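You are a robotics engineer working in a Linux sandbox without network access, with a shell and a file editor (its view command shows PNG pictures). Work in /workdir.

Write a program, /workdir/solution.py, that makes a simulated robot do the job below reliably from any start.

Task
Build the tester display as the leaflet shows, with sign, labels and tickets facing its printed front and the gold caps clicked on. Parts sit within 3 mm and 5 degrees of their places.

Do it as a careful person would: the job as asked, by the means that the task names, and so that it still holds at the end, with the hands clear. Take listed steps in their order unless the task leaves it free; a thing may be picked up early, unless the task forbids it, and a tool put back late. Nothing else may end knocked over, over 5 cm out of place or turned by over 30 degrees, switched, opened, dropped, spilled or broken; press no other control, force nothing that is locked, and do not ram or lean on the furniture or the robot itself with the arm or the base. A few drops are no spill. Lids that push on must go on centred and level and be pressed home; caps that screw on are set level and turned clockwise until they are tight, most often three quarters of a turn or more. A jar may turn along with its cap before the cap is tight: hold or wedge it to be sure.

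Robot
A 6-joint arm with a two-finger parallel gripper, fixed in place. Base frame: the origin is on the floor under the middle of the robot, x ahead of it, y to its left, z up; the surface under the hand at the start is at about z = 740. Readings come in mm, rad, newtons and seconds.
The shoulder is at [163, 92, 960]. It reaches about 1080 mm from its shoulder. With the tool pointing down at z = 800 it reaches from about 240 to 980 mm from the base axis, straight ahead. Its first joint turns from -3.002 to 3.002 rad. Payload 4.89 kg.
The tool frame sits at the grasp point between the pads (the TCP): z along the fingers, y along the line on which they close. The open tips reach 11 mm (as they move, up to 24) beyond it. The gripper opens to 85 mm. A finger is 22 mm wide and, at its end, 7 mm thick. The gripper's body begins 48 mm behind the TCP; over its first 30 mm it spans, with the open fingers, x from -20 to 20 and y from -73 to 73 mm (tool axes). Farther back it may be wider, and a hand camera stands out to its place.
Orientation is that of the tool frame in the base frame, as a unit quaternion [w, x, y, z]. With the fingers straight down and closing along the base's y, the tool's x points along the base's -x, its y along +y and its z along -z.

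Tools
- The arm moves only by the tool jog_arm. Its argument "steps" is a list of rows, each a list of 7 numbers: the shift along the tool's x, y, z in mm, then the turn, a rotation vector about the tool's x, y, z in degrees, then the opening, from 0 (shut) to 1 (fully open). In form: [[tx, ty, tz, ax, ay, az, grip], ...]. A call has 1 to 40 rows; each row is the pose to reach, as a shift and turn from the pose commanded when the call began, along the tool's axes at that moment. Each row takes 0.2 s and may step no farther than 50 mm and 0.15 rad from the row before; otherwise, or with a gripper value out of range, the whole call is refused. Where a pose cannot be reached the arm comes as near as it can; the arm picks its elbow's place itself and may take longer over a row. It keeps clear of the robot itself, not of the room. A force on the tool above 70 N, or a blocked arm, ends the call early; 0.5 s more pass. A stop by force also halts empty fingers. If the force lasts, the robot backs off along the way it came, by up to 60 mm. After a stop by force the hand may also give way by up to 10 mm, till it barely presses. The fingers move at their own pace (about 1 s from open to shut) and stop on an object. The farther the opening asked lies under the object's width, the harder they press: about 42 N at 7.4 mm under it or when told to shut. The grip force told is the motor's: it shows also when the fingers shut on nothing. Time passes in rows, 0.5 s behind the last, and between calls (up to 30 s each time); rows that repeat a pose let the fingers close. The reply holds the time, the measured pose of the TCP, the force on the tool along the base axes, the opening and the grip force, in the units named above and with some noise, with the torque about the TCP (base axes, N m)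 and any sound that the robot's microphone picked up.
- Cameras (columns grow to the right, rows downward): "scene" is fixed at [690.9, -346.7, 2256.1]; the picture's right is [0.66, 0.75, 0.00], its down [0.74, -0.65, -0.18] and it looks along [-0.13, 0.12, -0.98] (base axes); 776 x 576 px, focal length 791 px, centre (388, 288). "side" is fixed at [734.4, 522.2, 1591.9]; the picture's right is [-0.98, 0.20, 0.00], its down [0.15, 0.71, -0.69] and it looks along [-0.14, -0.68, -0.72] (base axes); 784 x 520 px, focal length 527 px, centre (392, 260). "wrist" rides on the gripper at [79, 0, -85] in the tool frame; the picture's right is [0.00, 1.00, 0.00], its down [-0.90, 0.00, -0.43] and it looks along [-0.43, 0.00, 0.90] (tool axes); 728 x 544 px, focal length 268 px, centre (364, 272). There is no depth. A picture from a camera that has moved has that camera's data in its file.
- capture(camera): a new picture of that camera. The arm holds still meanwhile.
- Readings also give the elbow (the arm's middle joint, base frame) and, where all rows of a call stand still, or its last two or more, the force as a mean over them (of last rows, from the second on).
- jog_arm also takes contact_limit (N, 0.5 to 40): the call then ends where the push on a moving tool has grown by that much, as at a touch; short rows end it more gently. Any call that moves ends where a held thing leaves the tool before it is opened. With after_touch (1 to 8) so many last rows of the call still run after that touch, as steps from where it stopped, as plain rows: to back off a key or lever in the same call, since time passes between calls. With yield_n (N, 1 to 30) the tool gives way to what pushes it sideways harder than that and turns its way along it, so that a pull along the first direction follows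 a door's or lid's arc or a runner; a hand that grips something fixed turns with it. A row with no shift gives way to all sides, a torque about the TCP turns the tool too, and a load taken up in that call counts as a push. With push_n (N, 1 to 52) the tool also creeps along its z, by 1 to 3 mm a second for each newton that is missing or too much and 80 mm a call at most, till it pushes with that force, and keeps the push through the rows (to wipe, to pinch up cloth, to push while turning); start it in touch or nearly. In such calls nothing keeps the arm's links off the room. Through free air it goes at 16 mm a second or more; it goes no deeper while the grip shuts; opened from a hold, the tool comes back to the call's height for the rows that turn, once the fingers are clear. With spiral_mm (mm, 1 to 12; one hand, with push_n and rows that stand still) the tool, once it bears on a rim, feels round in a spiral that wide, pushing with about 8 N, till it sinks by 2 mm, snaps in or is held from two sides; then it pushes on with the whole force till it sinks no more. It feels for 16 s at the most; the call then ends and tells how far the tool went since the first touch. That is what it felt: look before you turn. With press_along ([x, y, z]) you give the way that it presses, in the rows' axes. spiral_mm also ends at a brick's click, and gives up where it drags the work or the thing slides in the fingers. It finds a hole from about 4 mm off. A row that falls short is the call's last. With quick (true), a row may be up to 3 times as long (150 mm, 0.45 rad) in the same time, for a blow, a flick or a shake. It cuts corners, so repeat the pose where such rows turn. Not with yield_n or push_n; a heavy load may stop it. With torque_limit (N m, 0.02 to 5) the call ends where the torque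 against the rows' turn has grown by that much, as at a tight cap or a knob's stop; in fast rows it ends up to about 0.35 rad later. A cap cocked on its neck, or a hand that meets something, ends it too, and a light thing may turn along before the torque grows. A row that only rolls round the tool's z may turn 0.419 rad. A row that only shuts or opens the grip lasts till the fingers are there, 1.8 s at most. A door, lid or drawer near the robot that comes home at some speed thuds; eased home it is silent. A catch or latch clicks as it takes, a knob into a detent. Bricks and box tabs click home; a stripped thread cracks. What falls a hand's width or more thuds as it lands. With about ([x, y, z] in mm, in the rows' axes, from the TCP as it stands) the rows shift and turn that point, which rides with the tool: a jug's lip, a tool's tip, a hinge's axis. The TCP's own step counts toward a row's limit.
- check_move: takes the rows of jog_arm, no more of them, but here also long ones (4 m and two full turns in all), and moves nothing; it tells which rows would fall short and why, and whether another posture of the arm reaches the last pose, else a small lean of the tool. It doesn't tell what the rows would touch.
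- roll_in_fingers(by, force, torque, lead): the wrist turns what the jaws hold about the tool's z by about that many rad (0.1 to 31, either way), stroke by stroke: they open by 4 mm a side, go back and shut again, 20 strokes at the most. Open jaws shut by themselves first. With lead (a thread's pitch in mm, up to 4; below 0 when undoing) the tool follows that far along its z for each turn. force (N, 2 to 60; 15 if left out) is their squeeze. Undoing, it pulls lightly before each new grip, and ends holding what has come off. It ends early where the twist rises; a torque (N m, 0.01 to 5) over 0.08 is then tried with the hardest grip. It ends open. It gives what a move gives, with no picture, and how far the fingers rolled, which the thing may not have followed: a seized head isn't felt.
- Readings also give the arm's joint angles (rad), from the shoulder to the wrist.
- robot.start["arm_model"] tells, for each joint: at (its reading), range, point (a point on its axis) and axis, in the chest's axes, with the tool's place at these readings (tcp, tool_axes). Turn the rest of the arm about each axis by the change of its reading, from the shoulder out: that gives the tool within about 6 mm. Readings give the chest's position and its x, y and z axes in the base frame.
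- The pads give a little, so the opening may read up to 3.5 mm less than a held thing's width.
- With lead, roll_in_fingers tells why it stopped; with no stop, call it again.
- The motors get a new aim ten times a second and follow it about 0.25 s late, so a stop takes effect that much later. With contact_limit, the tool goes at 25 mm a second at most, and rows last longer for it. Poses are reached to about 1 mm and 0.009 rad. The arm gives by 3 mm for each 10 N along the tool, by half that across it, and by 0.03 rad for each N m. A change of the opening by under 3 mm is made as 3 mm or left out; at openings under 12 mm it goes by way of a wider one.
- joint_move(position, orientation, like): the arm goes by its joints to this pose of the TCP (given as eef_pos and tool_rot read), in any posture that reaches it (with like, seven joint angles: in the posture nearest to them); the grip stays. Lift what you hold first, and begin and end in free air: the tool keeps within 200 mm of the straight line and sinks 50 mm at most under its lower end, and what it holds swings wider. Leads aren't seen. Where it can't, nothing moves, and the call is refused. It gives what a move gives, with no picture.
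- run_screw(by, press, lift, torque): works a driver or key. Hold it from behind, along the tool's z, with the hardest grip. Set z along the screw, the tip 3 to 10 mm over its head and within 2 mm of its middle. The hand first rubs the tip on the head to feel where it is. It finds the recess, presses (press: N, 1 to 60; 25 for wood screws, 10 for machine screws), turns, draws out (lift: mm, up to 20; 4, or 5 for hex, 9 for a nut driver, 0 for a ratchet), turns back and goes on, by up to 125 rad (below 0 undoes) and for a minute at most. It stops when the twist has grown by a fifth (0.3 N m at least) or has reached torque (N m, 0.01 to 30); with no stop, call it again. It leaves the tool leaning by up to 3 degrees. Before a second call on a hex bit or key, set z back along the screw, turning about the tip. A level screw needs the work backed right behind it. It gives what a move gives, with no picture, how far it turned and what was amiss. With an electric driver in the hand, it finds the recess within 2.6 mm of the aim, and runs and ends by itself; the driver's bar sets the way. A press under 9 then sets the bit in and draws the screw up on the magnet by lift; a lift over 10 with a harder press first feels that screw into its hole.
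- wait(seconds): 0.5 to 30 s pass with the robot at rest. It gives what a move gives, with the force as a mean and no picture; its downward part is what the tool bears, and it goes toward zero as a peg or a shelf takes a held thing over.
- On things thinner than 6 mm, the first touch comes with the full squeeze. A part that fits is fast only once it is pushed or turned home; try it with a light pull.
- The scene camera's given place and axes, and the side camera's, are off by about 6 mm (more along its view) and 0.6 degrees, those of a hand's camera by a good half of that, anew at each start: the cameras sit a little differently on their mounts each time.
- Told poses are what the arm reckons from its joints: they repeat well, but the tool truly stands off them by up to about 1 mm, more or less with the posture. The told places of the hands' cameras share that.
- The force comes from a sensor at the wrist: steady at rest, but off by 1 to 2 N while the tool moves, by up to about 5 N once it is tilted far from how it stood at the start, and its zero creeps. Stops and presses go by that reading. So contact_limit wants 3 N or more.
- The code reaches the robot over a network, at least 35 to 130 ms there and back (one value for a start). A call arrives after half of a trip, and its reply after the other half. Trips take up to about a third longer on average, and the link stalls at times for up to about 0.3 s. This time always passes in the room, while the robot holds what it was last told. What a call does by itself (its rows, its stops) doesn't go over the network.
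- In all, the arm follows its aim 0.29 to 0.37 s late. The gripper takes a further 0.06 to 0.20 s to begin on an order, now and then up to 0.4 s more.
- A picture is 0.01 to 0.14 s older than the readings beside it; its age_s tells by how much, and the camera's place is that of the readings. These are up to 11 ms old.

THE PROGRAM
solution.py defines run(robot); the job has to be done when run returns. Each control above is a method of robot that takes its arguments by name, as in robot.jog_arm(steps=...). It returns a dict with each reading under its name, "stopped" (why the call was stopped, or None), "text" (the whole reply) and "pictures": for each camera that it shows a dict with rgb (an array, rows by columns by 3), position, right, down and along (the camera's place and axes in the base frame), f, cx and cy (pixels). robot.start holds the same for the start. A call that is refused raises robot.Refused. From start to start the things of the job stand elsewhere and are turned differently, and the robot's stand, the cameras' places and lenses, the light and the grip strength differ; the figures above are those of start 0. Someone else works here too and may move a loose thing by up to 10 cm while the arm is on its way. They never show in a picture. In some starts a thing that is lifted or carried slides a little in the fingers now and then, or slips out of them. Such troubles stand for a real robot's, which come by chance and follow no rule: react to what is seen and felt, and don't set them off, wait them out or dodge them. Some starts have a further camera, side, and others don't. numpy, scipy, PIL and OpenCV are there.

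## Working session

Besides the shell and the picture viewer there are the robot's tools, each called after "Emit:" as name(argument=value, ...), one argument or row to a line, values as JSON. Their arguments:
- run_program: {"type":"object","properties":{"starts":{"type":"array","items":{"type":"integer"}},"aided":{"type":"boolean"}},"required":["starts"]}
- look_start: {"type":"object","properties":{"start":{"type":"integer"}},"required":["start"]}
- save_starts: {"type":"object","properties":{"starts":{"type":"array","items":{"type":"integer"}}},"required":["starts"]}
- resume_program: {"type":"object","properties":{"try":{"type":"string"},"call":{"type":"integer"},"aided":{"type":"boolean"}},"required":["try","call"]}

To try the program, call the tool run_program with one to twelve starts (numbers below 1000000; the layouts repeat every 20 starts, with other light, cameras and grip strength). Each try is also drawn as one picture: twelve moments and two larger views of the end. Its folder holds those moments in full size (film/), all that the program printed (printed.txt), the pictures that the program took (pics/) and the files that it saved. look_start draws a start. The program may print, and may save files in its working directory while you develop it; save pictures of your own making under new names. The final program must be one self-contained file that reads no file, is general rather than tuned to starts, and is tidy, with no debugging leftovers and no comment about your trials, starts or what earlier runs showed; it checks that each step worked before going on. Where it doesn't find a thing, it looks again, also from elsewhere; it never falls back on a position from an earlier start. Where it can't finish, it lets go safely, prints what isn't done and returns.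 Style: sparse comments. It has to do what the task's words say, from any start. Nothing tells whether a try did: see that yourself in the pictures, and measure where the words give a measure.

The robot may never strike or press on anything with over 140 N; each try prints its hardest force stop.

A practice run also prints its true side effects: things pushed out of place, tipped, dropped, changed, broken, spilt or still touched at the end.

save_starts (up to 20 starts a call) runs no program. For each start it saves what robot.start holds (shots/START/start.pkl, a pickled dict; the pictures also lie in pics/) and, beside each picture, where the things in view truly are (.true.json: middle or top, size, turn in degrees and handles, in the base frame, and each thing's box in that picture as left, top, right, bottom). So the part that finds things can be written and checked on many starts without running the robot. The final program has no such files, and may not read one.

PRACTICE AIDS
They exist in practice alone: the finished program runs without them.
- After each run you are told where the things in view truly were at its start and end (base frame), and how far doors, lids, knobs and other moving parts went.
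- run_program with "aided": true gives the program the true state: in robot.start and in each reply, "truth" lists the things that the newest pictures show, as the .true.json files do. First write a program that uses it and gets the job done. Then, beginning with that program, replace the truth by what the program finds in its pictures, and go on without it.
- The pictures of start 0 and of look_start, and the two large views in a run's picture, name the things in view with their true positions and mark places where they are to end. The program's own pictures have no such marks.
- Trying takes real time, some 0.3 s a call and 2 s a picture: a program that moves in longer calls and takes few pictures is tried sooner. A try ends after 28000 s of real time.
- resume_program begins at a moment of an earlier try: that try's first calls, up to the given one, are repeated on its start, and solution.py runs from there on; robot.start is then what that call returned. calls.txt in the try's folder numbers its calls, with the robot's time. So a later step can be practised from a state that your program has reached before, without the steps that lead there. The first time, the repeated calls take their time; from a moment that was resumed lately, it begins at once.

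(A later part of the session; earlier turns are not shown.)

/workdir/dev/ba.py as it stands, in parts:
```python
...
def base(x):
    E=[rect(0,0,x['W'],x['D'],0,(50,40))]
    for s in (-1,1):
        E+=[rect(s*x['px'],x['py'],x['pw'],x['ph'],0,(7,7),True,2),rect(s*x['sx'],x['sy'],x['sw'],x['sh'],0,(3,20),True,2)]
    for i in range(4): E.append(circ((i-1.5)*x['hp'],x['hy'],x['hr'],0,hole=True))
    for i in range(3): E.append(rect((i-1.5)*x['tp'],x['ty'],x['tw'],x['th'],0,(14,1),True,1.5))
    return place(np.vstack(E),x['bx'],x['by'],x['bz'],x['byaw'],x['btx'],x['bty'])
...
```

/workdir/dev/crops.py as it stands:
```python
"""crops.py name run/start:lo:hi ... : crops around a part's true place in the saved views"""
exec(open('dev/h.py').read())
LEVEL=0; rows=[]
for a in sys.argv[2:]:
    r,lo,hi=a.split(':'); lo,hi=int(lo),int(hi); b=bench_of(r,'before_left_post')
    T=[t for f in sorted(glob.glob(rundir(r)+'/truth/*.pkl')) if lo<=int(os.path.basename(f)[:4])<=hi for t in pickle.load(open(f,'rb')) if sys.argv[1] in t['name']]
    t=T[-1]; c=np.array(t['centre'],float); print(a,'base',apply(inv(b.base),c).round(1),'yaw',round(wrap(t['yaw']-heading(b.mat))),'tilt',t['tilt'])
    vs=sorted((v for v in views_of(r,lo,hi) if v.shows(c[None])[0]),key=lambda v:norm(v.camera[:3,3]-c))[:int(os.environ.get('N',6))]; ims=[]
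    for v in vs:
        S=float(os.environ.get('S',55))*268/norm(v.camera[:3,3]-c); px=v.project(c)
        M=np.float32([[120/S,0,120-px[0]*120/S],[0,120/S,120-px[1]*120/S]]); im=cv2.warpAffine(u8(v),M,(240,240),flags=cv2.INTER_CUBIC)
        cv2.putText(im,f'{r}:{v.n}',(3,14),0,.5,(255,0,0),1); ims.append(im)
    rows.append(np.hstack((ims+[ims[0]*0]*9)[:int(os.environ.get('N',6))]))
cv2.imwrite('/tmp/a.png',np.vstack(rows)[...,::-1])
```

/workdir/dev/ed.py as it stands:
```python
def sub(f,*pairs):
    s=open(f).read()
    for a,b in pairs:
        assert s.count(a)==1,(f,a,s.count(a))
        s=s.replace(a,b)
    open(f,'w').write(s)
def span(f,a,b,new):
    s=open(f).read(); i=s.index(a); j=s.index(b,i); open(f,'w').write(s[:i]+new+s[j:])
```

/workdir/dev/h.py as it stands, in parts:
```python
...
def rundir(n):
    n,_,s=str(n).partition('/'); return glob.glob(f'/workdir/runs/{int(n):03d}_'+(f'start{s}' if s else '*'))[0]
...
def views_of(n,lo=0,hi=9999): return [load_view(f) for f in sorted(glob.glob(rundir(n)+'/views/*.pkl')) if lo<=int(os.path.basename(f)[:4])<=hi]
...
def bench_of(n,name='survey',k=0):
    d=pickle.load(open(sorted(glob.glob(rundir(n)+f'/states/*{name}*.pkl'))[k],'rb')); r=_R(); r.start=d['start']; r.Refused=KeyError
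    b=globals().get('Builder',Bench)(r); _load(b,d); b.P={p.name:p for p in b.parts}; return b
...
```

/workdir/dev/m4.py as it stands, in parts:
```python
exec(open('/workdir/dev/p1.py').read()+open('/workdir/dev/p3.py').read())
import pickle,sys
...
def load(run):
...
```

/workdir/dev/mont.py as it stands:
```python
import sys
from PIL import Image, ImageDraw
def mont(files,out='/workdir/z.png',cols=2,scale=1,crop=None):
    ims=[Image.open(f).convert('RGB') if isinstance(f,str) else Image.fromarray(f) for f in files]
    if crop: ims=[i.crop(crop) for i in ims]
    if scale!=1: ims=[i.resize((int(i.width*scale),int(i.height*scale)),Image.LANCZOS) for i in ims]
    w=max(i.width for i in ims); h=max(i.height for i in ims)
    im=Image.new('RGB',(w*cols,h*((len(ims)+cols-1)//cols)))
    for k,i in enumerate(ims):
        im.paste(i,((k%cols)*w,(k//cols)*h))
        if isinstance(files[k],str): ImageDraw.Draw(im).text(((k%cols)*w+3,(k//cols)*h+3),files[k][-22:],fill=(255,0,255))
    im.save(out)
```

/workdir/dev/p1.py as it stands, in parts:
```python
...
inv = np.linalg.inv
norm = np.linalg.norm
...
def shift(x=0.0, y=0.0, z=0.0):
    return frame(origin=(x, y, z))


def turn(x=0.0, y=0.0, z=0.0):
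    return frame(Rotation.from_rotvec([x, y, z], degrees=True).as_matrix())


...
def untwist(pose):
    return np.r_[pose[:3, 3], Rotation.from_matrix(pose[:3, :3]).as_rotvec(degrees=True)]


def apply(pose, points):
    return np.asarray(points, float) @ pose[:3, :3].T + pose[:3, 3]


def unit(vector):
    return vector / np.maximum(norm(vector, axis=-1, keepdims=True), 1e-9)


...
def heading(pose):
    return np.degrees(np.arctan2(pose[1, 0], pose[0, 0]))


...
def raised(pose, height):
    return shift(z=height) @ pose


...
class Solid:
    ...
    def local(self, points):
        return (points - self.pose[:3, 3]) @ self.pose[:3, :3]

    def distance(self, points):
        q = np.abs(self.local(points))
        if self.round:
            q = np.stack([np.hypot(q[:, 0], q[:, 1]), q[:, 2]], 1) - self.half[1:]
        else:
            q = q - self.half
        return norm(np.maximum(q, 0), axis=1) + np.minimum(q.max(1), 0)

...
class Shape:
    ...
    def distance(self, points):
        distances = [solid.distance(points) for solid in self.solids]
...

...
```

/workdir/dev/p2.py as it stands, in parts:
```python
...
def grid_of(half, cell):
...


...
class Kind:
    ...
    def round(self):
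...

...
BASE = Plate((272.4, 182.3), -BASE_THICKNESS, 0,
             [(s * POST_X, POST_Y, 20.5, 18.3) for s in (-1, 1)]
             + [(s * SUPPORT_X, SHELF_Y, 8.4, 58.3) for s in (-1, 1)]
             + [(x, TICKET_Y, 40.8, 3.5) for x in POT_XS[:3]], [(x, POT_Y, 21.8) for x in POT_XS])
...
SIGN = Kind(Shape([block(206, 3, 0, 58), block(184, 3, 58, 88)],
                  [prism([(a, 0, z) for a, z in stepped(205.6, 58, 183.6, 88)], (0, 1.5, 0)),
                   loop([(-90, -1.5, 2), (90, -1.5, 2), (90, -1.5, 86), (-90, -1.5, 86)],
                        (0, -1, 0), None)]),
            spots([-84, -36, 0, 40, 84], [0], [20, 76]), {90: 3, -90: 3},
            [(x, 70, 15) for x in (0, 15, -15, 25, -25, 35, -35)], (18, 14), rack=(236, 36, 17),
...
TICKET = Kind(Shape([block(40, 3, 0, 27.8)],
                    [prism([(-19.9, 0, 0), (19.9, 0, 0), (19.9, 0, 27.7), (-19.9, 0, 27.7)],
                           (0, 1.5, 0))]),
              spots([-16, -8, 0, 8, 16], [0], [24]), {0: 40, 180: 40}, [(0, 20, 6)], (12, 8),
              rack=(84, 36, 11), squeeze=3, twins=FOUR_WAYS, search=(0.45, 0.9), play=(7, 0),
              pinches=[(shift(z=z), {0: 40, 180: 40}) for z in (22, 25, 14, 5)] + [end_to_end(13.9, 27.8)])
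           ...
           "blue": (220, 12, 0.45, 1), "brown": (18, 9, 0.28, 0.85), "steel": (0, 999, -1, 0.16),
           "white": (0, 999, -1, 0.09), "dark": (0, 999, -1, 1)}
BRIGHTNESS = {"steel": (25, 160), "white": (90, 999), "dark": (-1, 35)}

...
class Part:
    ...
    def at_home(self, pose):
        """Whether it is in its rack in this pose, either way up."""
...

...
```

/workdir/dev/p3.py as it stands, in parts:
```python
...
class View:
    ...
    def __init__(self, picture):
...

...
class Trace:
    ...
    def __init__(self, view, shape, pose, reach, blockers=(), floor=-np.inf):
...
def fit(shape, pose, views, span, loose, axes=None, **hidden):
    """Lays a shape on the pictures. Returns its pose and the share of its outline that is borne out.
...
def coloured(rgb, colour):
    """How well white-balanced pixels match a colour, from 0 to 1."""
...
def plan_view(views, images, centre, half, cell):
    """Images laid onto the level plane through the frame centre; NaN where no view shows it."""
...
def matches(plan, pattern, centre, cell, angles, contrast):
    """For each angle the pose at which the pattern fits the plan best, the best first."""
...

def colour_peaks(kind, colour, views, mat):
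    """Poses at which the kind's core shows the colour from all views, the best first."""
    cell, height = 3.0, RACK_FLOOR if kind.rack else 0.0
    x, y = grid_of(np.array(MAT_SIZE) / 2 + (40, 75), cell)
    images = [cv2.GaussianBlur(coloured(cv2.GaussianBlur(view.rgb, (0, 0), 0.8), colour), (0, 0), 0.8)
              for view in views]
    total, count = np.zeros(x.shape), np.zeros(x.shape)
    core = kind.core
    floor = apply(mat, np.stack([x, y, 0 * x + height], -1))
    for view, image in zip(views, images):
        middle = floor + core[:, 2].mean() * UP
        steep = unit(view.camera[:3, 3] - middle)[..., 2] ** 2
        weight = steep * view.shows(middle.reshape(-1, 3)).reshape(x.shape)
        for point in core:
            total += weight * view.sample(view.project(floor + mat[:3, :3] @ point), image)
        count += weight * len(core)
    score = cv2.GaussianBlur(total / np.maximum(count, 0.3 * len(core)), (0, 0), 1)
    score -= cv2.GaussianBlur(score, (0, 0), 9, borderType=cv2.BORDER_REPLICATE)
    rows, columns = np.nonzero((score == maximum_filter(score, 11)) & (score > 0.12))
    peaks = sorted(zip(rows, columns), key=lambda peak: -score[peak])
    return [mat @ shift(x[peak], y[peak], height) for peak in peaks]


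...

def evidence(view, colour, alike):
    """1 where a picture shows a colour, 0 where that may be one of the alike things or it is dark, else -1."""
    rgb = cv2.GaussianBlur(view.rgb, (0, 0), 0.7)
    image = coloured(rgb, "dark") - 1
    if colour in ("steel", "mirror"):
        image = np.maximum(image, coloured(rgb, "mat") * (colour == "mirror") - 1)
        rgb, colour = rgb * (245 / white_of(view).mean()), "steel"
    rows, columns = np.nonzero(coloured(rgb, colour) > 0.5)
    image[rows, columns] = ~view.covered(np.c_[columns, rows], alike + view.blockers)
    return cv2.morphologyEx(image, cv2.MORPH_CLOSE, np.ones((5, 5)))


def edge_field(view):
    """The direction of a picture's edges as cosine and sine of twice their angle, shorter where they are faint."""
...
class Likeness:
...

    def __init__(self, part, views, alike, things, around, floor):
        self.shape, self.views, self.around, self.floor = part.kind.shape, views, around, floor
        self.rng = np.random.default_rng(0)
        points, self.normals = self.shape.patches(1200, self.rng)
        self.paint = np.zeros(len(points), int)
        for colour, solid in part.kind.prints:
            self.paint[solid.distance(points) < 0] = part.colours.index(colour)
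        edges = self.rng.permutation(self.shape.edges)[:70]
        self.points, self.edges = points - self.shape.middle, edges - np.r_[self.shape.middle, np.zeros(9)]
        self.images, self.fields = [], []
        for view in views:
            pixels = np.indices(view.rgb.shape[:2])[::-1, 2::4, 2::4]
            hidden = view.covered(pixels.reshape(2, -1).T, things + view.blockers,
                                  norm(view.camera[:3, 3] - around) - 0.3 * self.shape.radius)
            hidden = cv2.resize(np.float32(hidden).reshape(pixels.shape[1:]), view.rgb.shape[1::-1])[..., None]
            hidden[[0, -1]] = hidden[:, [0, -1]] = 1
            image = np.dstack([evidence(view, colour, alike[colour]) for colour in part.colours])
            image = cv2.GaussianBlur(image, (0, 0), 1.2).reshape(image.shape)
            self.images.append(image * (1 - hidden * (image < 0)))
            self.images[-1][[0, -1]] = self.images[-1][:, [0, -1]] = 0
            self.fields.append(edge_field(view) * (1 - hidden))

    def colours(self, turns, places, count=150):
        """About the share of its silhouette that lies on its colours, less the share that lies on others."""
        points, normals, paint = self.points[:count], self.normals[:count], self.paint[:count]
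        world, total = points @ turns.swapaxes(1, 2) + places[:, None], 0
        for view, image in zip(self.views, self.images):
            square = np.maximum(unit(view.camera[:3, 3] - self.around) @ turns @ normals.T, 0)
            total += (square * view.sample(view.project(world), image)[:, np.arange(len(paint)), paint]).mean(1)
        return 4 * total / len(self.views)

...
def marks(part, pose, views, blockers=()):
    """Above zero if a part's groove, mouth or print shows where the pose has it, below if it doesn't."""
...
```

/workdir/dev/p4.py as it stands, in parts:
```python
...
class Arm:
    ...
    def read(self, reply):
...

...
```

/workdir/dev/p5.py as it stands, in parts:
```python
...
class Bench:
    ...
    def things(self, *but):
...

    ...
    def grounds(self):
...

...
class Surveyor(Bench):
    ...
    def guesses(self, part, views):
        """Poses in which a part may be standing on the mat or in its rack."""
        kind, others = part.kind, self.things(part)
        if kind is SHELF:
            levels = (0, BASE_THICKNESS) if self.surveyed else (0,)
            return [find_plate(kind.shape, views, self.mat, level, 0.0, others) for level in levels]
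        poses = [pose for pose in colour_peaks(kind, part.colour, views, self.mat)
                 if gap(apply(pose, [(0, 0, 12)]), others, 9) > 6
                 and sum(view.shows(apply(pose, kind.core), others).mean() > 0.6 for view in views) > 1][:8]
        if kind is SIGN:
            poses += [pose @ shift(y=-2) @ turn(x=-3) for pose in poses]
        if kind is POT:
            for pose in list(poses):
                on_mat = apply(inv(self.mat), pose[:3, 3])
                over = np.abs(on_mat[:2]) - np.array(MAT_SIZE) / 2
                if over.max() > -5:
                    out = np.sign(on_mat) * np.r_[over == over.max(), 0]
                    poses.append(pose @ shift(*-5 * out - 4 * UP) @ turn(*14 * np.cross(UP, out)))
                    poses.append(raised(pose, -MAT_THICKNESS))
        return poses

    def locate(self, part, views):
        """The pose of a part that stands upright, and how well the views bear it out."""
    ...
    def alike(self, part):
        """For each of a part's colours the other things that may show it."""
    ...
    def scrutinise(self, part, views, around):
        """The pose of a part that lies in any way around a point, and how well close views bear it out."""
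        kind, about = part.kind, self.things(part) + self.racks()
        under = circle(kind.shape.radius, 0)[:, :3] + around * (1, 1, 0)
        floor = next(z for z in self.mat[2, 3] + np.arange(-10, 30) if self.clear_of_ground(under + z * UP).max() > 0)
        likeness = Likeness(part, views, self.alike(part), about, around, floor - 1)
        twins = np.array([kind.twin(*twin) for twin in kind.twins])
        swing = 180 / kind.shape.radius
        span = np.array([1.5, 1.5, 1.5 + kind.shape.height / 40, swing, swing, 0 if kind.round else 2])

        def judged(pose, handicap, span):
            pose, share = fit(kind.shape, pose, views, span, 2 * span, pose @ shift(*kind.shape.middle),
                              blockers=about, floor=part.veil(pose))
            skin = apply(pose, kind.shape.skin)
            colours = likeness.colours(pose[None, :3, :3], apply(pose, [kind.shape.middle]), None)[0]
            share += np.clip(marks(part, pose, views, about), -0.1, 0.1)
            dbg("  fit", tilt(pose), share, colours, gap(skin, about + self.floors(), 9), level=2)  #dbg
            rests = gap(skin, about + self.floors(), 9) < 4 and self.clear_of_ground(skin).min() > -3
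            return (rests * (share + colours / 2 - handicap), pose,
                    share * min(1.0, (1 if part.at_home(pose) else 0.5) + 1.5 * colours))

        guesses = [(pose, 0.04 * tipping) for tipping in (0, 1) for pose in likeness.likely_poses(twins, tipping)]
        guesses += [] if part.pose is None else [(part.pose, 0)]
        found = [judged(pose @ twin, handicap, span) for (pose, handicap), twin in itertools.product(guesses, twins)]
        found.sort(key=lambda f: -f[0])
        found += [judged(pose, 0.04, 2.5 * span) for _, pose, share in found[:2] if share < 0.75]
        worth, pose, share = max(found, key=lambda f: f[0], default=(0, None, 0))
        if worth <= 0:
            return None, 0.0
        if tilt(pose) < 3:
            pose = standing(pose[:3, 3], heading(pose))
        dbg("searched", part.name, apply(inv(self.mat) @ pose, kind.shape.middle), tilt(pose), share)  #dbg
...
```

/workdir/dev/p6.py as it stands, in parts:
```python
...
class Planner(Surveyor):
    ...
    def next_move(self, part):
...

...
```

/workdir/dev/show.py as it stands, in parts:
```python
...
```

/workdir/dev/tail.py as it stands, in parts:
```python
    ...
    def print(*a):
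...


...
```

View /tmp/a.png

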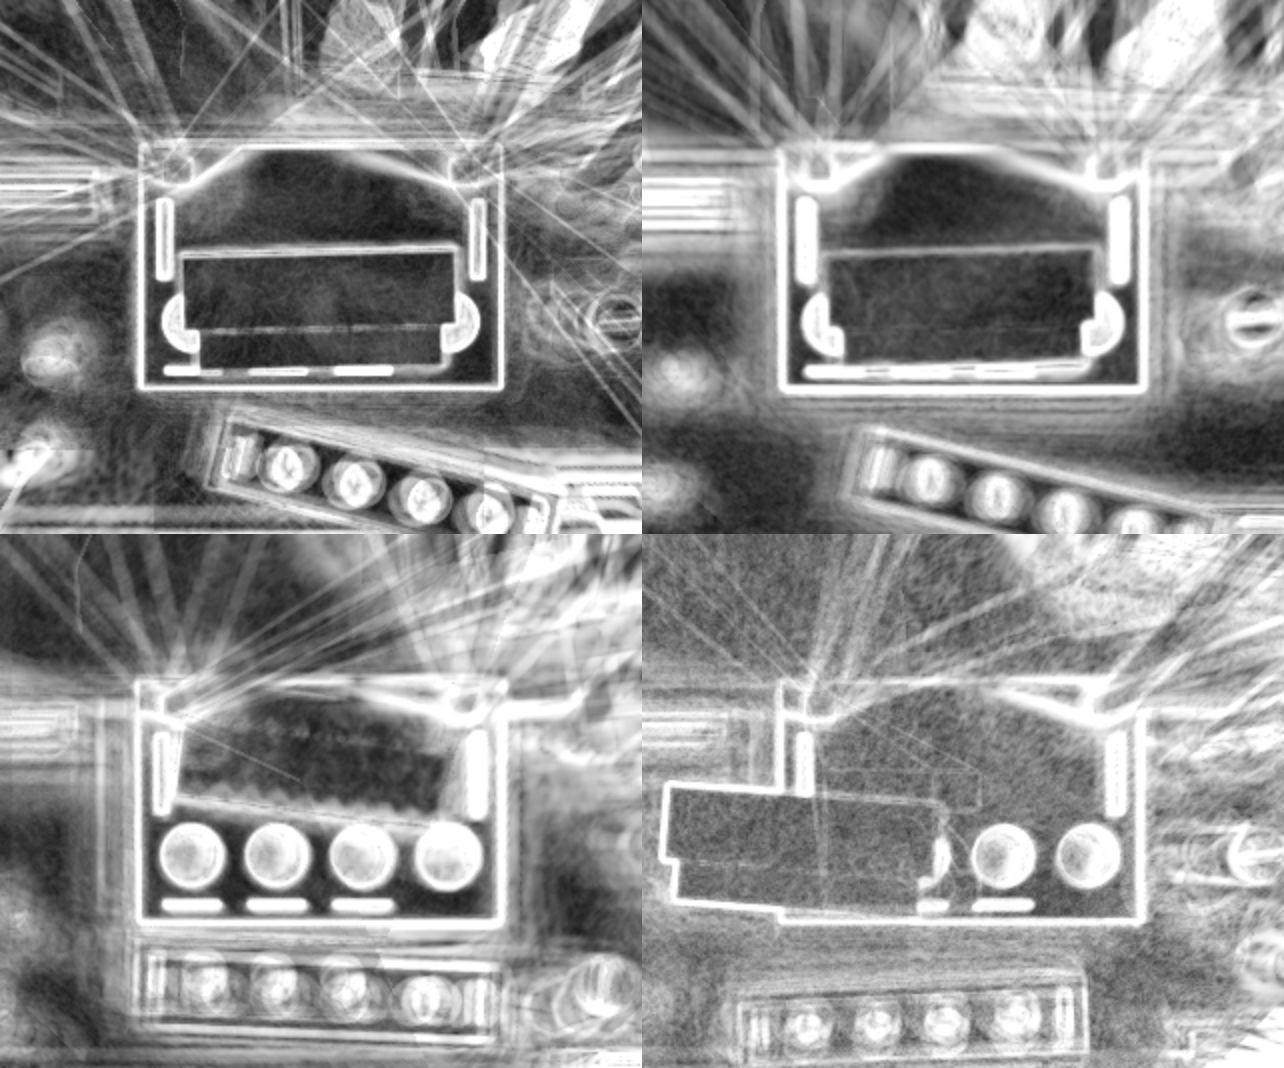

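```bash
cd /workdir; export OMP_NUM_THREADS=1 OPENBLAS_NUM_THREADS=1; cat > /tmp/t4.py <<'E'
exec(open('dev/h.py').read())
def face_down(views, base):
    cell, centre = 2.0, raised(base, 2)
    slopes = [np.hypot(*np.gradient(cv2.GaussianBlur(view.rgb.mean(2), (0, 0), 1))) for view in views]
    plan = np.nan_to_num(plan_view(views, [s / (s + 1.5) for s in slopes], centre, (260, 220), cell))
    x, y = grid_of((260, 220), cell)
    flat = np.c_[x.ravel(), y.ravel(), 0*x.ravel()]
    from scipy.spatial import cKDTree
    own = cKDTree(BASE.edges[:, :3]).query(flat)[0].reshape(x.shape) < 5
    ridges = np.minimum(cv2.morphologyEx(plan, cv2.MORPH_TOPHAT, np.ones((7, 7))), 0.3) * ~own
    x, y = grid_of((112, 53), cell)
    lying = shift(z=-0.5) @ turn(x=90) @ shift(*-SIGN.shape.middle)
    inside = np.float32(SIGN.shape.distance(apply(inv(lying), np.c_[x.ravel(), y.ravel(), 0*x.ravel()])).reshape(x.shape) < 0)
    pattern = cv2.GaussianBlur(cv2.morphologyEx(inside, cv2.MORPH_GRADIENT, np.ones((3, 3))), (0, 0), 0.7)
    found = matches(np.float32(ridges), pattern, centre, cell, np.arange(0, 360, 2), 0.1)
    return [(s, pose @ lying) for s, pose in found], ridges
ims=[]
for r,n,lo,hi in (('33/162',157,147,157),('33/162',157,100,114),('33/162',215,205,215),('19/3',393,379,393),('32/151',118,107,118),('32/151',118,80,106),('32/142',116,80,104),('21/124',124,90,112)):
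    b=bench_of(r,f'{n:04d}_searched'); p=b.P['sign']; views=views_of(r,lo,hi)[-7:]
    T=[t for t in pickle.load(open(rundir(r)+f'/truth/{n:04d}.pkl','rb')) if t['name']=='header sign'][0]
    t=time.time(); found,ridges=face_down(views,b.base); print(r,n,len(views),round(time.time()-t,1))
    for s,pose in found[:5]:
        pose,sh=fit(SIGN.shape,pose,views,(3,0,3,0,2,0),(5,1,5,1,4,1),pose@shift(z=44),blockers=b.things(p))
        print('  ',round(s,2),round(sh,2),(apply(pose,SIGN.shape.middle)-T['centre']).round(1),round(heading(pose)),T['yaw'])
    ims.append(cv2.resize(np.uint8(255*np.clip(ridges*3.3,0,1))[::-1],None,fx=1.5,fy=1.5))
cv2.imwrite('/tmp/a.png',np.vstack([np.hstack(ims[:4]),np.hstack(ims[4:])]))
E
python3 /tmp/t4.py
```

```text
33/162 157 5 0.7
   0.37 0.48 [ 22.4 -19.9   0.5] 46 -134.0
   0.35 0.48 [ 21.9 -19.8   0.8] 46 -134.0
   0.3 0.45 [ 22.  -19.4   0.3] 47 -134.0
   0.3 0.2 [ 34.  -46.7   1. ] -133 -134.0
   0.29 0.24 [ 32.6 -46.2  -0.2] -135 -134.0
33/162 157 7 0.8
   0.33 0.37 [-115.3   62.8   -2.7] 31 -134.0
   0.3 0.31 [-115.7   63.8   -2. ] 32 -134.0
   0.28 0.36 [ 22.5 -20.1   0.2] 47 -134.0
   0.27 0.37 [-115.3   62.8   -2.7] 31 -134.0
   0.26 0.25 [ 32.2 -48.   -0.1] -135 -134.0
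33/162 215 5 0.6
   0.36 0.45 [ 22.1 -19.9   1.3] 46 -134.0
   0.34 0.46 [ 22.  -19.8   1.2] 46 -134.0
   0.3 0.21 [ 33.8 -46.5   1.1] -133 -134.0
   0.3 0.43 [ 21.9 -19.4   0.6] 47 -134.0
   0.28 0.24 [ 32.1 -46.8  -0.7] -135 -134.0
19/3 393 7 0.8
   0.27 0.28 [-153.1  124.1    0.3] -137 38.0
   0.22 0.43 [-135.6  105.    -0.8] 45 38.0
   0.22 0.25 [-130.6  150.8    0.5] -140 38.0
   0.21 0.3 [-116.5  162.    -0.3] -135 38.0
   0.2 0.42 [-133.3  105.8    1.5] 44 38.0
32/151 118 6 0.7
   0.27 0.84 [-0.6 -1.3  1.7] -140 -139.0
   0.27 0.53 [ 18.9 -24.1   1.8] 41 -139.0
   0.22 0.53 [ 18.9 -24.1   1.8] 41 -139.0
   0.22 0.84 [-0.6 -1.3  1.7] -140 -139.0
   0.21 0.54 [ 18.9 -24.1   1.8] 41 -139.0
32/151 118 7 0.8
   0.36 0.43 [-161.3    6.1    0.4] 47 -139.0
   0.33 0.43 [-161.3    6.1    0.5] 47 -139.0
   0.28 0.42 [-158.7    8.9    0.4] 47 -139.0
   0.27 0.82 [-1.  -1.8  2. ] -139 -139.0
   0.27 0.54 [ 18.3 -24.4   2. ] 40 -139.0
32/142 116 7 0.9
   0.36 0.39 [-311.2  -17.4    1.5] 31 -160.0
   0.31 0.41 [-306.3  -14.4    1.4] 31 -160.0
   0.3 0.39 [-311.2  -17.4    1.5] 31 -160.0
   0.26 0.26 [-284.6  -30.8    3.1] -149 -160.0
   0.23 0.28 [-44.9 -13.    3. ] -157 -160.0
21/124 124 7 0.8
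   0.36 0.28 [-346.7  -60.7    9.3] 50 -135.0
   0.31 0.29 [-317.   -25.1    8. ] 50 -135.0
   0.29 0.34 [-343.8  -57.6    8.4] 51 -135.0
   0.25 0.35 [-299.5  -48.4    9.2] -129 -135.0
   0.21 0.25 [-288.7  -35.1   11.2] -129 -135.0
```

View /tmp/a.png

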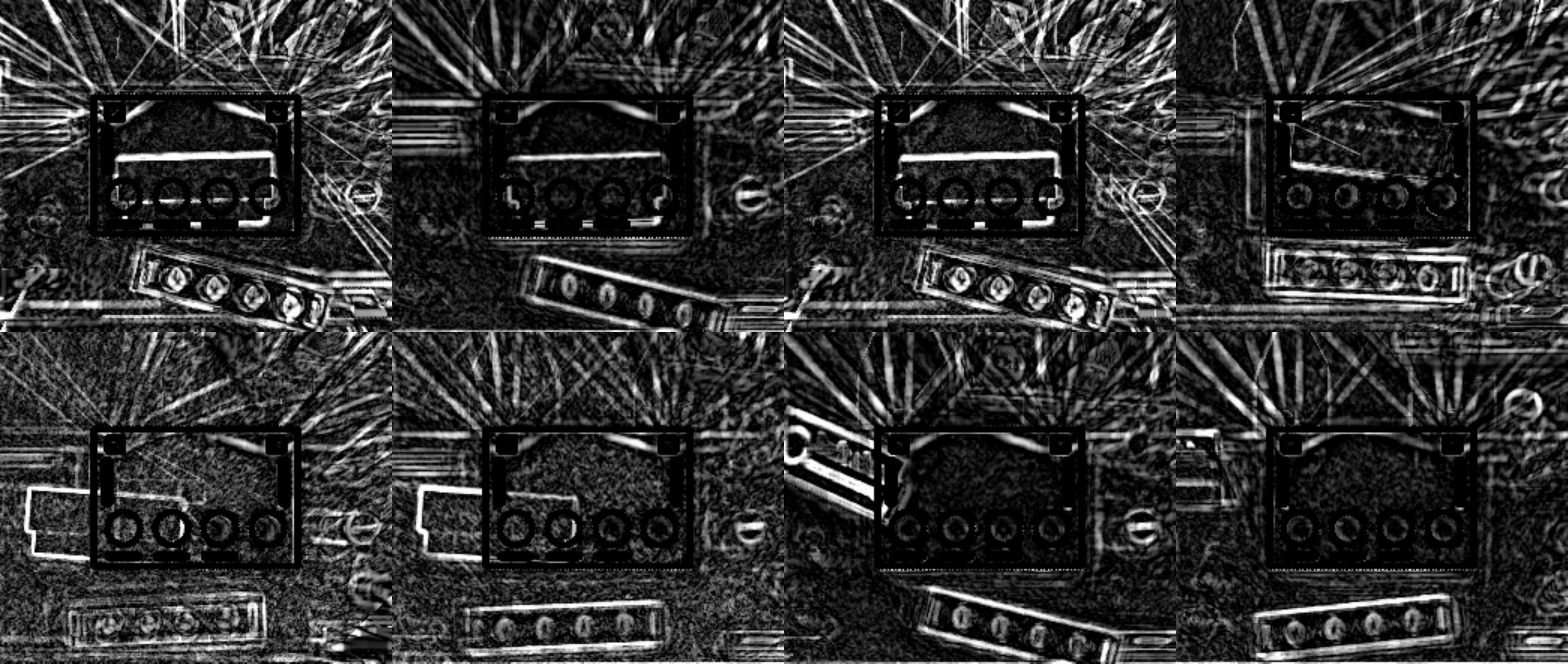

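```bash
cd /workdir; export OMP_NUM_THREADS=1 OPENBLAS_NUM_THREADS=1; cat > /tmp/t4.py <<'E'
exec(open('dev/h.py').read())
def face_down(views, base, blockers):
    cell, centre = 2.0, raised(base, 2)
    slopes = [np.hypot(*np.gradient(cv2.GaussianBlur(view.rgb.mean(2), (0, 0), 1))) for view in views]
    plan = np.nan_to_num(plan_view(views, [s / (s + 1.5) for s in slopes], centre, (260, 220), cell))
    x, y = grid_of((260, 220), cell)
    inner = (np.abs(x) < BASE.size[0] / 2 - 5) & (np.abs(y) < BASE.size[1] / 2 - 5)
    ridges = np.minimum(cv2.morphologyEx(plan, cv2.MORPH_TOPHAT, np.ones((7, 7))), 0.3) * inner
    x, y = grid_of((112, 53), cell)
    rim = np.maximum(np.abs(x) - 100, np.abs(y) - 44)
    pattern = np.exp(-(rim / 2.5) ** 2) - 0.15 * (rim < 0)
    found = matches(np.float32(ridges), pattern, centre, cell, np.arange(0, 180, 2), 0.1)
    out=[]
    for s, pose in found[:3]:
        for spin in (0,180):
            axes = pose @ turn(z=spin) @ turn(x=90)
            out.append((s,)+fit(SIGN.shape, axes @ shift(*-SIGN.shape.middle), views, (15, 0, 60, 0, 1.5, 0), (20, 1, 60, 1, 4, 1), axes, blockers=blockers))
    return out, ridges
ims=[]
for r,n,lo,hi in (('33/162',157,147,157),('33/162',157,100,114),('33/162',215,205,215),('19/3',393,379,393),('32/151',118,107,118),('32/151',118,80,106),('32/142',116,80,104),('21/124',124,90,112)):
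    b=bench_of(r,f'{n:04d}_searched'); p=b.P['sign']; views=views_of(r,lo,hi)[-7:]
    T=[t for t in pickle.load(open(rundir(r)+f'/truth/{n:04d}.pkl','rb')) if t['name']=='header sign'][0]
    t=time.time(); found,ridges=face_down(views,b.base,b.things(p)); print(r,n,len(views),round(time.time()-t,1))
    for s,pose,sh in sorted(found,key=lambda f:-f[2])[:3]:
        print('  ',round(s,2),round(sh,2),(apply(pose,SIGN.shape.middle)-T['centre']).round(1),round(heading(pose)),T['yaw'])
    ims.append(cv2.resize(np.uint8(255*np.clip(ridges*3.3,0,1))[::-1],None,fx=1.5,fy=1.5))
cv2.imwrite('/tmp/b.png',np.vstack([np.hstack(ims[:4]),np.hstack(ims[4:])]))
E
python3 /tmp/t4.py; python3 dev/show.py 19/3 382 384 386 388 390 393 sign
```

```text
33/162 157 5 2.6
   0.43 0.81 [0.3 0.8 0.8] -134 -134.0
   0.41 0.81 [0.3 0.7 0.8] -134 -134.0
   0.36 0.81 [0.4 0.9 0.6] -134 -134.0
33/162 157 7 3.2
   0.39 0.81 [0.6 0.7 0.3] -134 -134.0
   0.41 0.81 [0.6 0.7 0.3] -134 -134.0
   0.35 0.8 [0.7 0.6 0.4] -134 -134.0
33/162 215 5 2.1
   0.43 0.81 [0.3 0.8 1.1] -134 -134.0
   0.41 0.81 [0.3 0.8 1.1] -134 -134.0
   0.37 0.79 [0.3 0.9 1.1] -133 -134.0
19/3 393 7 2.5
   0.2 0.68 [1.9 1.8 1.5] 38 38.0
   0.21 0.68 [2.4 2.8 1.9] 38 38.0
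   0.2 0.48 [12.   9.2  0.6] -141 38.0
32/151 118 6 2.7
   0.16 0.41 [-129.6    7.2    1. ] -135 -139.0
   0.14 0.37 [-163.8  -70.9    1.7] 45 -139.0
   0.16 0.36 [-133.5    3.3    0.8] 45 -139.0
32/151 118 7 2.9
   0.15 0.44 [-130.9   -2.4    2.1] -133 -139.0
   0.14 0.42 [-129.4  -45.     1.6] 47 -139.0
   0.14 0.4 [-128.3   -1.6    2.3] -134 -139.0
32/142 116 7 2.9
   0.2 0.36 [-212.8  -32.4    3.6] -135 -160.0
   0.2 0.34 [-205.2  -24.9    2.5] -135 -160.0
   0.2 0.26 [-231.4  -11.6    1.3] 45 -160.0
21/124 124 7 2.9
   0.2 0.33 [-305.2  -45.4    9.8] -133 -135.0
   0.2 0.28 [-315.5  -54.8   10.5] -134 -135.0
   0.2 0.28 [-311.7  -95.7    9.2] 45 -135.0
381 header sign mat [ -9.5 100.6  26.7] yaw 173 tilt 90 tcp [  -0. -179.  326.]
383 header sign mat [ -9.5 100.6  26.7] yaw 173 tilt 90 tcp [-271. -180.  325.]
385 header sign mat [ -9.5 100.6  26.7] yaw 173 tilt 90 tcp [-325.   40.  218.]
387 header sign mat [ -9.5 100.6  26.7] yaw 173 tilt 90 tcp [-364.  100.  218.]
389 header sign mat [ -9.5 100.6  26.7] yaw 173 tilt 90 tcp [-296.  120.  216.]
393 header sign mat [ -9.5 100.6  26.7] yaw 173 tilt 90 tcp [-291.   91.  226.]
```

View /tmp/a.png

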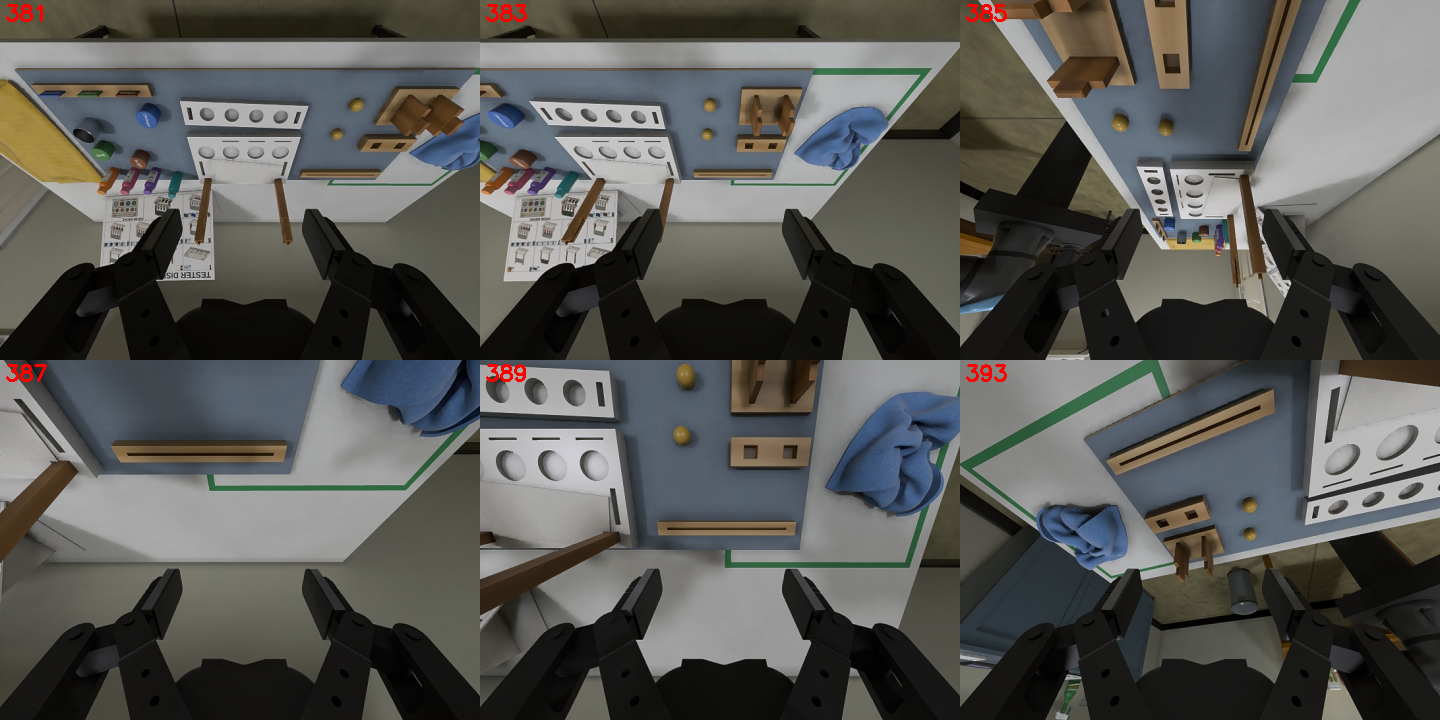

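```bash
cd /workdir; export OMP_NUM_THREADS=1 OPENBLAS_NUM_THREADS=1; mkdir -p dev/old10; cp -n dev/p[1-6].py dev/old10/; grep -n "face_down" dev/p*.py | head -3; cat > /tmp/e1.py <<'E'
exec(open('/workdir/dev/ed.py').read())
sub('dev/p3.py',('''def colour_peaks(''','''def find_face_down(views, base, blockers):
    """The likeliest pose of the sign if it lies white on white on the base, by its outline alone."""
    cell, centre = 2.0, raised(base, 2)
    slopes = [np.hypot(*np.gradient(cv2.GaussianBlur(view.rgb.mean(2), (0, 0), 1))) for view in views]
    plan = plan_view(views, [slope / (slope + 1.5) for slope in slopes], centre, np.array(BASE.size) / 2 - 5, cell)
    ridges = np.pad(np.minimum(cv2.morphologyEx(np.nan_to_num(plan), cv2.MORPH_TOPHAT, np.ones((7, 7))), 0.3), 65)
    x, y = grid_of((112, 53), cell)
    rim = np.maximum(np.abs(x) - 100, np.abs(y) - 44)
    found = matches(ridges, np.exp(-(rim / 2.5) ** 2) - 0.15 * (rim < 0), centre, cell, range(0, 180, 2), 0.1)
    middles = [pose @ turn(z=spin) @ turn(x=90) for _, pose in found[:3] for spin in (0, 180)]
    fits = [fit(SIGN.shape, middle @ shift(*-SIGN.shape.middle), views, (15, 0, 60, 0, 1.5, 0),
                (20, 1, 60, 1, 4, 1), middle, blockers=blockers) for middle in middles]
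    return max(fits, key=lambda f: f[1])[0]


def colour_peaks('''))
sub('dev/p5.py',('''            poses += [pose @ shift(y=-2) @ turn(x=-3) for pose in poses]
''','''            poses += [pose @ shift(y=-2) @ turn(x=-3) for pose in poses]
            poses += [find_face_down(views, self.base, others)] if part.last_seen is not None else []
'''),('''            return (rests * (share + colours / 2 - handicap), pose,
                    share * min(1.0, (1 if part.at_home(pose) else 0.5) + 1.5 * colours))
''','''            blank = kind is SIGN and pose[2, 1] > 0.99 and skin[:, 2].min() > self.base[2, 3] - 3
            return (rests * (share + colours / 2 - handicap), pose,
                    share * min(1.0, (1 if blank or part.at_home(pose) else 0.5) + 1.5 * colours))
'''))
E
python3 /tmp/e1.py; cat > /tmp/t5.py <<'E'
exec(open('dev/h.py').read())
for r,n,lo,hi in (('33/162',157,100,114),('33/162',157,216,232),('32/151',118,80,106),('32/142',116,80,104),('21/124',124,90,112)):
    b=bench_of(r,f'{n:04d}_searched'); p=b.P['sign']; p.pose=None; views=views_of(r,lo,hi)[-7:]
    T=[t for t in pickle.load(open(rundir(r)+f'/truth/{n:04d}.pkl','rb')) if t['name']=='header sign'][0]
    pose,score=b.locate(p,views); print(r,round(score,2),(apply(pose,SIGN.shape.middle)-T['centre']).round(1))
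    if r=='33/162' and lo==100:
        p.pose=pose; pose,sh=b.scrutinise(p,views_of(r,147,157),apply(pose,SIGN.shape.middle)); print('close',sh,(apply(pose,SIGN.shape.middle)-T['centre']).round(1), pose[2,:3])
        p.pose=pose; t=time.time(); f=b.next_move(p); print(f and (f[1].spin, untwist(inv(b.base)@f[1].pose)), time.time()-t)
E
python3 /tmp/t5.py 2>&1 | cut -c1-200 | head -40
```

```text
located sign [-8.16 77.44 27.22 89.99  1.14  1.14] 0.81
33/162 0.81 [0.6 0.7 0.3]
searched sign [-6.88 33.26 27.75] 90.39 0.81
close 0.8115683255515435 [0.3 0.8 0.3] [-0.  1. -0.]
no plan sign 1
plan sign width 58 slants 7.50 7.50 yaw -0.00 goal None [-74.   6.  27.  69. -69. -69.] 21.50
plan sign width 3 slants 35.00 0.00 yaw 90.00 goal 0 [-6. 52. 26.  0. -0. -0.] 19.20
(None, array([-68.2 , -60.  ,   1.5 ,  69.28, -69.28, -69.28])) 3.722539186477661
located sign [-7.94 77.66 27.22 90.    1.02  1.02] 0.79
33/162 0.79 [0.7 0.5 0.3]
located sign [-477.13 -155.19    4.16   -6.39    0.08   -3.06] 0.43
32/151 0.43 [121.6 371.2  22. ]
located sign [-369.58  132.69    3.87   -0.38    0.     -0.24] 0.26
32/142 0.26 [131.1 106.5  23.5]
located sign [-322.96   71.83    4.25   -2.35    0.03   -1.34] 0.32
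marks sign [0.00 0.10]
21/124 0.32 [-12.5  41.9  30.9]
```

```bash
cd /workdir; export OMP_NUM_THREADS=1 OPENBLAS_NUM_THREADS=1; cat > /tmp/e2.py <<'E'
exec(open('/workdir/dev/ed.py').read())
sub('dev/p2.py',('''"white": (0, 999, -1, 0.09), "dark": (0, 999, -1, 1)}
BRIGHTNESS = {"steel": (25, 160), "white": (90, 999), "dark": (-1, 35)}''','''"white": (0, 999, -1, 0.09), "dark": (0, 999, -1, 1), "shaded blue": (226, 16, 0.22, 1)}
BRIGHTNESS = {"steel": (25, 160), "white": (90, 999), "dark": (-1, 35), "shaded blue": (25, 68)}'''))
sub('dev/p3.py',('''def evidence(view, colour, alike):''','''def evidence(view, colour, alike, closing=5):'''),
('''    if colour in ("steel", "mirror"):
''','''    if colour == "blue":
        image = np.maximum(image, coloured(rgb, "shaded blue") - 1)
    if colour in ("steel", "mirror"):
'''),('cv2.MORPH_CLOSE, np.ones((5, 5)))\n\n\ndef edge_field','cv2.MORPH_CLOSE, np.ones((closing, closing)))\n\n\ndef edge_field'),
('''            image = np.dstack([evidence(view, colour, alike[colour]) for colour in part.colours])
''','''            image = np.dstack([evidence(view, colour, alike[colour], closing) for colour in part.colours])
'''),('''        self.images, self.fields = [], []
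''','''        self.images, self.fields, closing = [], [], 15 if part.kind is TICKET else 5
'''))
E
python3 /tmp/e2.py; NV=4 timeout 560 python3 dev/find_t.py 33/152:728 33/156:634 33/159:880 33/160:684 33/161:666 2>&1 | tail; cat /tmp/c.txt 2>/dev/null | head
```

```text
33/152:728 blue ticket 5v 11s share 0.65 tilt 14 true 14 err [-0.2  0.9  0.3]
33/156:634 blue ticket 5v 5s share 0.00
33/159:880 blue ticket 5v 9s share 0.55 tilt 70 true 68 err [-1.   0.1  0.4]
33/160:684 blue ticket 5v 8s share 0.38 tilt 14 true 14 err [ 0.4  0.1 -0.3]
33/161:666 blue ticket 5v 5s share 0.00
33/152:728 33/156:634 33/159:880 33/160:684 33/161:666 
```

View /tmp/a.png

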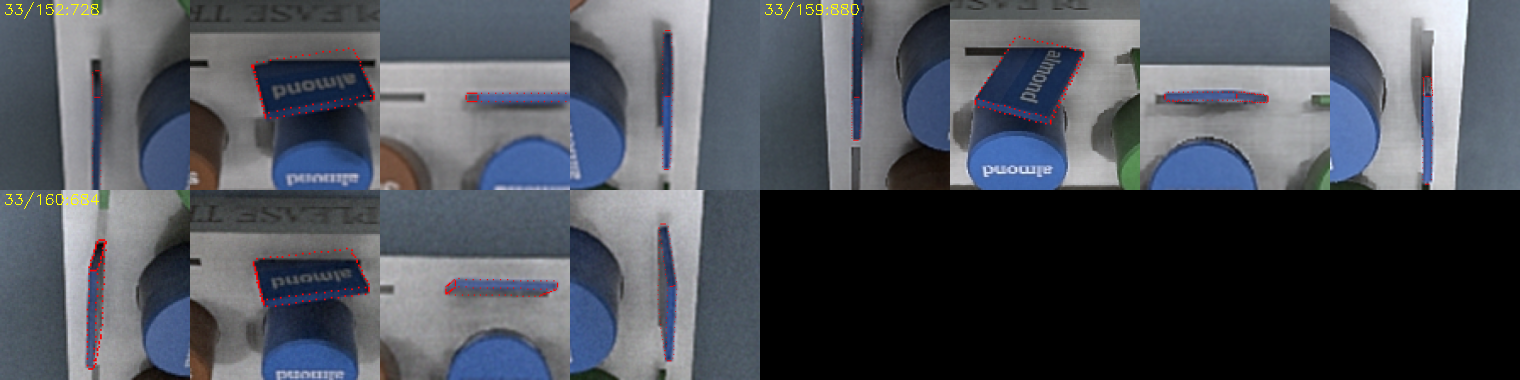

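```bash
cd /workdir; export OMP_NUM_THREADS=1 OPENBLAS_NUM_THREADS=1; for c in 33/156:634 33/161:666 33/160:684; do L=2 python3 dev/find_t.py $c 2>&1 | cut -c1-120 | head -16; done; python3 dev/crops.py "blue name" 33/156:623:634 33/161:655:666
```

```text
33/156:634 blue ticket 5v 5s share 0.00
33/161:666 blue ticket 5v 5s share 0.00
  likely 1 [0.14] 13.50 [ 584.18 -167.67  784.8 ]
  fit 13.95 0.91 -0.05 -8.06
  fit 13.94 0.71 -0.05 -8.06
  fit 166.06 0.71 -0.05 -8.16
  fit 166.05 0.74 -0.03 -8.16
  fit 13.95 0.91 -0.05 -8.06
  fit 166.06 0.74 -0.03 -8.16
searched blue ticket [-37.87 -13.76  36.  ] 13.95 0.38
marks blue ticket [0.45 -0.23 -0.20 -0.08]
33/160:684 blue ticket 5v 8s share 0.38 tilt 14 true 14 err [ 0.4  0.1 -0.3]
33/156:623:634 base [-32.6 -79.7   5.7] yaw 0 tilt 4
33/161:655:666 base [-24.6 -78.6  10.8] yaw -2 tilt 17
```

View /tmp/a.png

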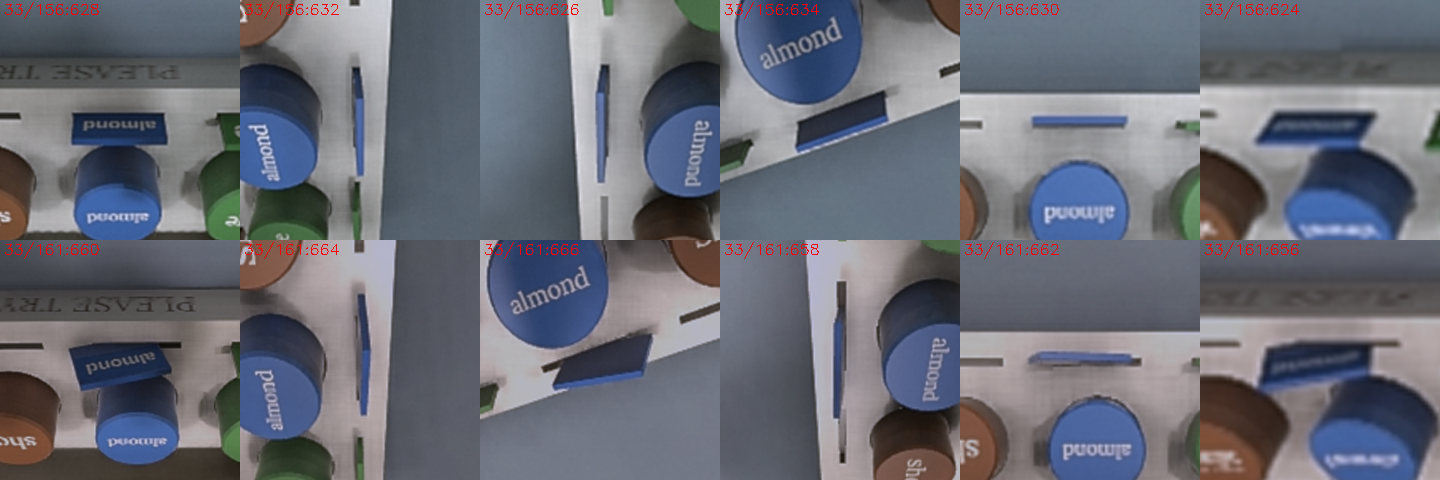

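```bash
cd /workdir; export OMP_NUM_THREADS=1 OPENBLAS_NUM_THREADS=1; cat > /tmp/e3.py <<'E'
exec(open('/workdir/dev/ed.py').read())
sub('dev/p3.py',('''    def __init__(self, part, views, alike, things, around, floor):
        self.shape, self.views, self.around, self.floor = part.kind.shape, views, around, floor
''','''    def __init__(self, part, views, alike, things, around, floor, base):
        self.shape, self.views, self.around, self.floor = part.kind.shape, views, around, floor
        self.base = base
'''),('''        world, total = points @ turns.swapaxes(1, 2) + places[:, None], 0
        for view, image in zip(self.views, self.images):
            square = np.maximum(unit(view.camera[:3, 3] - self.around) @ turns @ normals.T, 0)
''','''        world, total = points @ turns.swapaxes(1, 2) + places[:, None], 0
        sunk = (np.abs(self.base.local(world)) < self.base.half).all(2)
        for view, image in zip(self.views, self.images):
            square = np.maximum(unit(view.camera[:3, 3] - self.around) @ turns @ normals.T, 0) * ~sunk
'''))
sub('dev/p5.py',('''about, around, floor - 1)''','''about, around, floor - 1, self.grounds()[-1])'''),
('''            share += np.clip(marks(part, pose, views, about), -0.1, 0.1)
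''','''            marked = marks(part, pose, views, about)
            share += np.clip(marked, -0.1, 0.1)
'''),('''            return (rests * (share + colours / 2 - handicap), pose,
                    share * min(1.0, (1 if blank or part.at_home(pose) else 0.5) + 1.5 * colours))
''','''            trusted = blank or part.at_home(pose) or kind is TICKET and marked > 0.2
            return (rests * (share + colours / 2 - handicap), pose,
                    share * min(1.0, (1 if trusted else 0.5) + 1.5 * colours))
'''),('''        guesses += [] if part.pose is None else [(part.pose, 0)]
''','''        guesses += [(pose, 0) for pose in (part.pose, self.base @ part.place)
                    if pose is not None and norm(apply(pose, kind.shape.middle) - around) < kind.shape.radius + 20]
'''))
E
python3 /tmp/e3.py; for c in 33/156:634 33/161:666; do L=2 python3 dev/find_t.py $c 2>&1 | cut -c1-120 | head -22; done;  NV=4 timeout 560 python3 dev/find_t.py 33/152:728 33/159:880 33/160:684 | tail
```

```text
  likely 0 [0.15] 0.00 [ 620.   -133.68  781.24]
  likely 1 [0.15] 4.23 [ 620.09 -132.92  780.82]
  likely 1 [0.12] 5.13 [ 618.85 -135.29  780.08]
  fit 4.37 1.02 0.02 -8.17
  fit 4.37 0.82 0.03 -8.17
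  fit 175.63 0.82 0.03 -8.27
  fit 175.64 0.82 0.04 -8.27
  fit 4.34 0.82 0.03 -8.18
  fit 4.35 1.02 0.02 -8.18
  fit 175.65 0.82 0.04 -8.28
  fit 175.65 0.82 0.03 -8.28
  fit 4.37 0.82 0.03 -8.17
  fit 4.37 1.02 0.02 -8.17
  fit 175.63 0.82 0.04 -8.27
  fit 175.63 0.82 0.03 -8.27
  fit 4.38 1.02 0.02 -8.17
  fit 4.38 0.82 0.03 -8.17
  fit 175.62 0.82 0.03 -8.27
  fit 175.62 0.82 0.04 -8.27
searched blue ticket [-37.85 -13.11  32.05] 4.37 1.02
marks blue ticket [0.47 -0.23 -0.23 -0.18]
33/156:634 blue ticket 5v 10s share 1.02 tilt 4 true 4 err [ 0.3 -1.3  0.4]
  fit 4.25 0.42 -0.09 -7.38
  fit 4.24 0.42 -0.09 -7.37
  fit 176.31 0.41 -0.08 -6.79
  fit 176.27 0.41 -0.10 -6.82
  fit 9.52 0.44 -0.07 -11.23
  fit 9.44 0.43 -0.07 -11.18
searched blue ticket [-37.61 -13.75  33.87] 4.25 0.15
marks blue ticket [-0.11 -0.20 -0.24 -0.15]
33/161:666 blue ticket 5v 8s share 0.15 tilt 4 true 17 err [ 4.5  5.5 -2.9]
33/152:728 blue ticket 5v 12s share 1.02 tilt 14 true 14 err [-0.2  0.9  0.3]
33/159:880 blue ticket 5v 8s share 0.98 tilt 70 true 68 err [-1.   0.1  0.4]
33/160:684 blue ticket 5v 9s share 0.90 tilt 14 true 14 err [ 0.4  0.1 -0.3]
```

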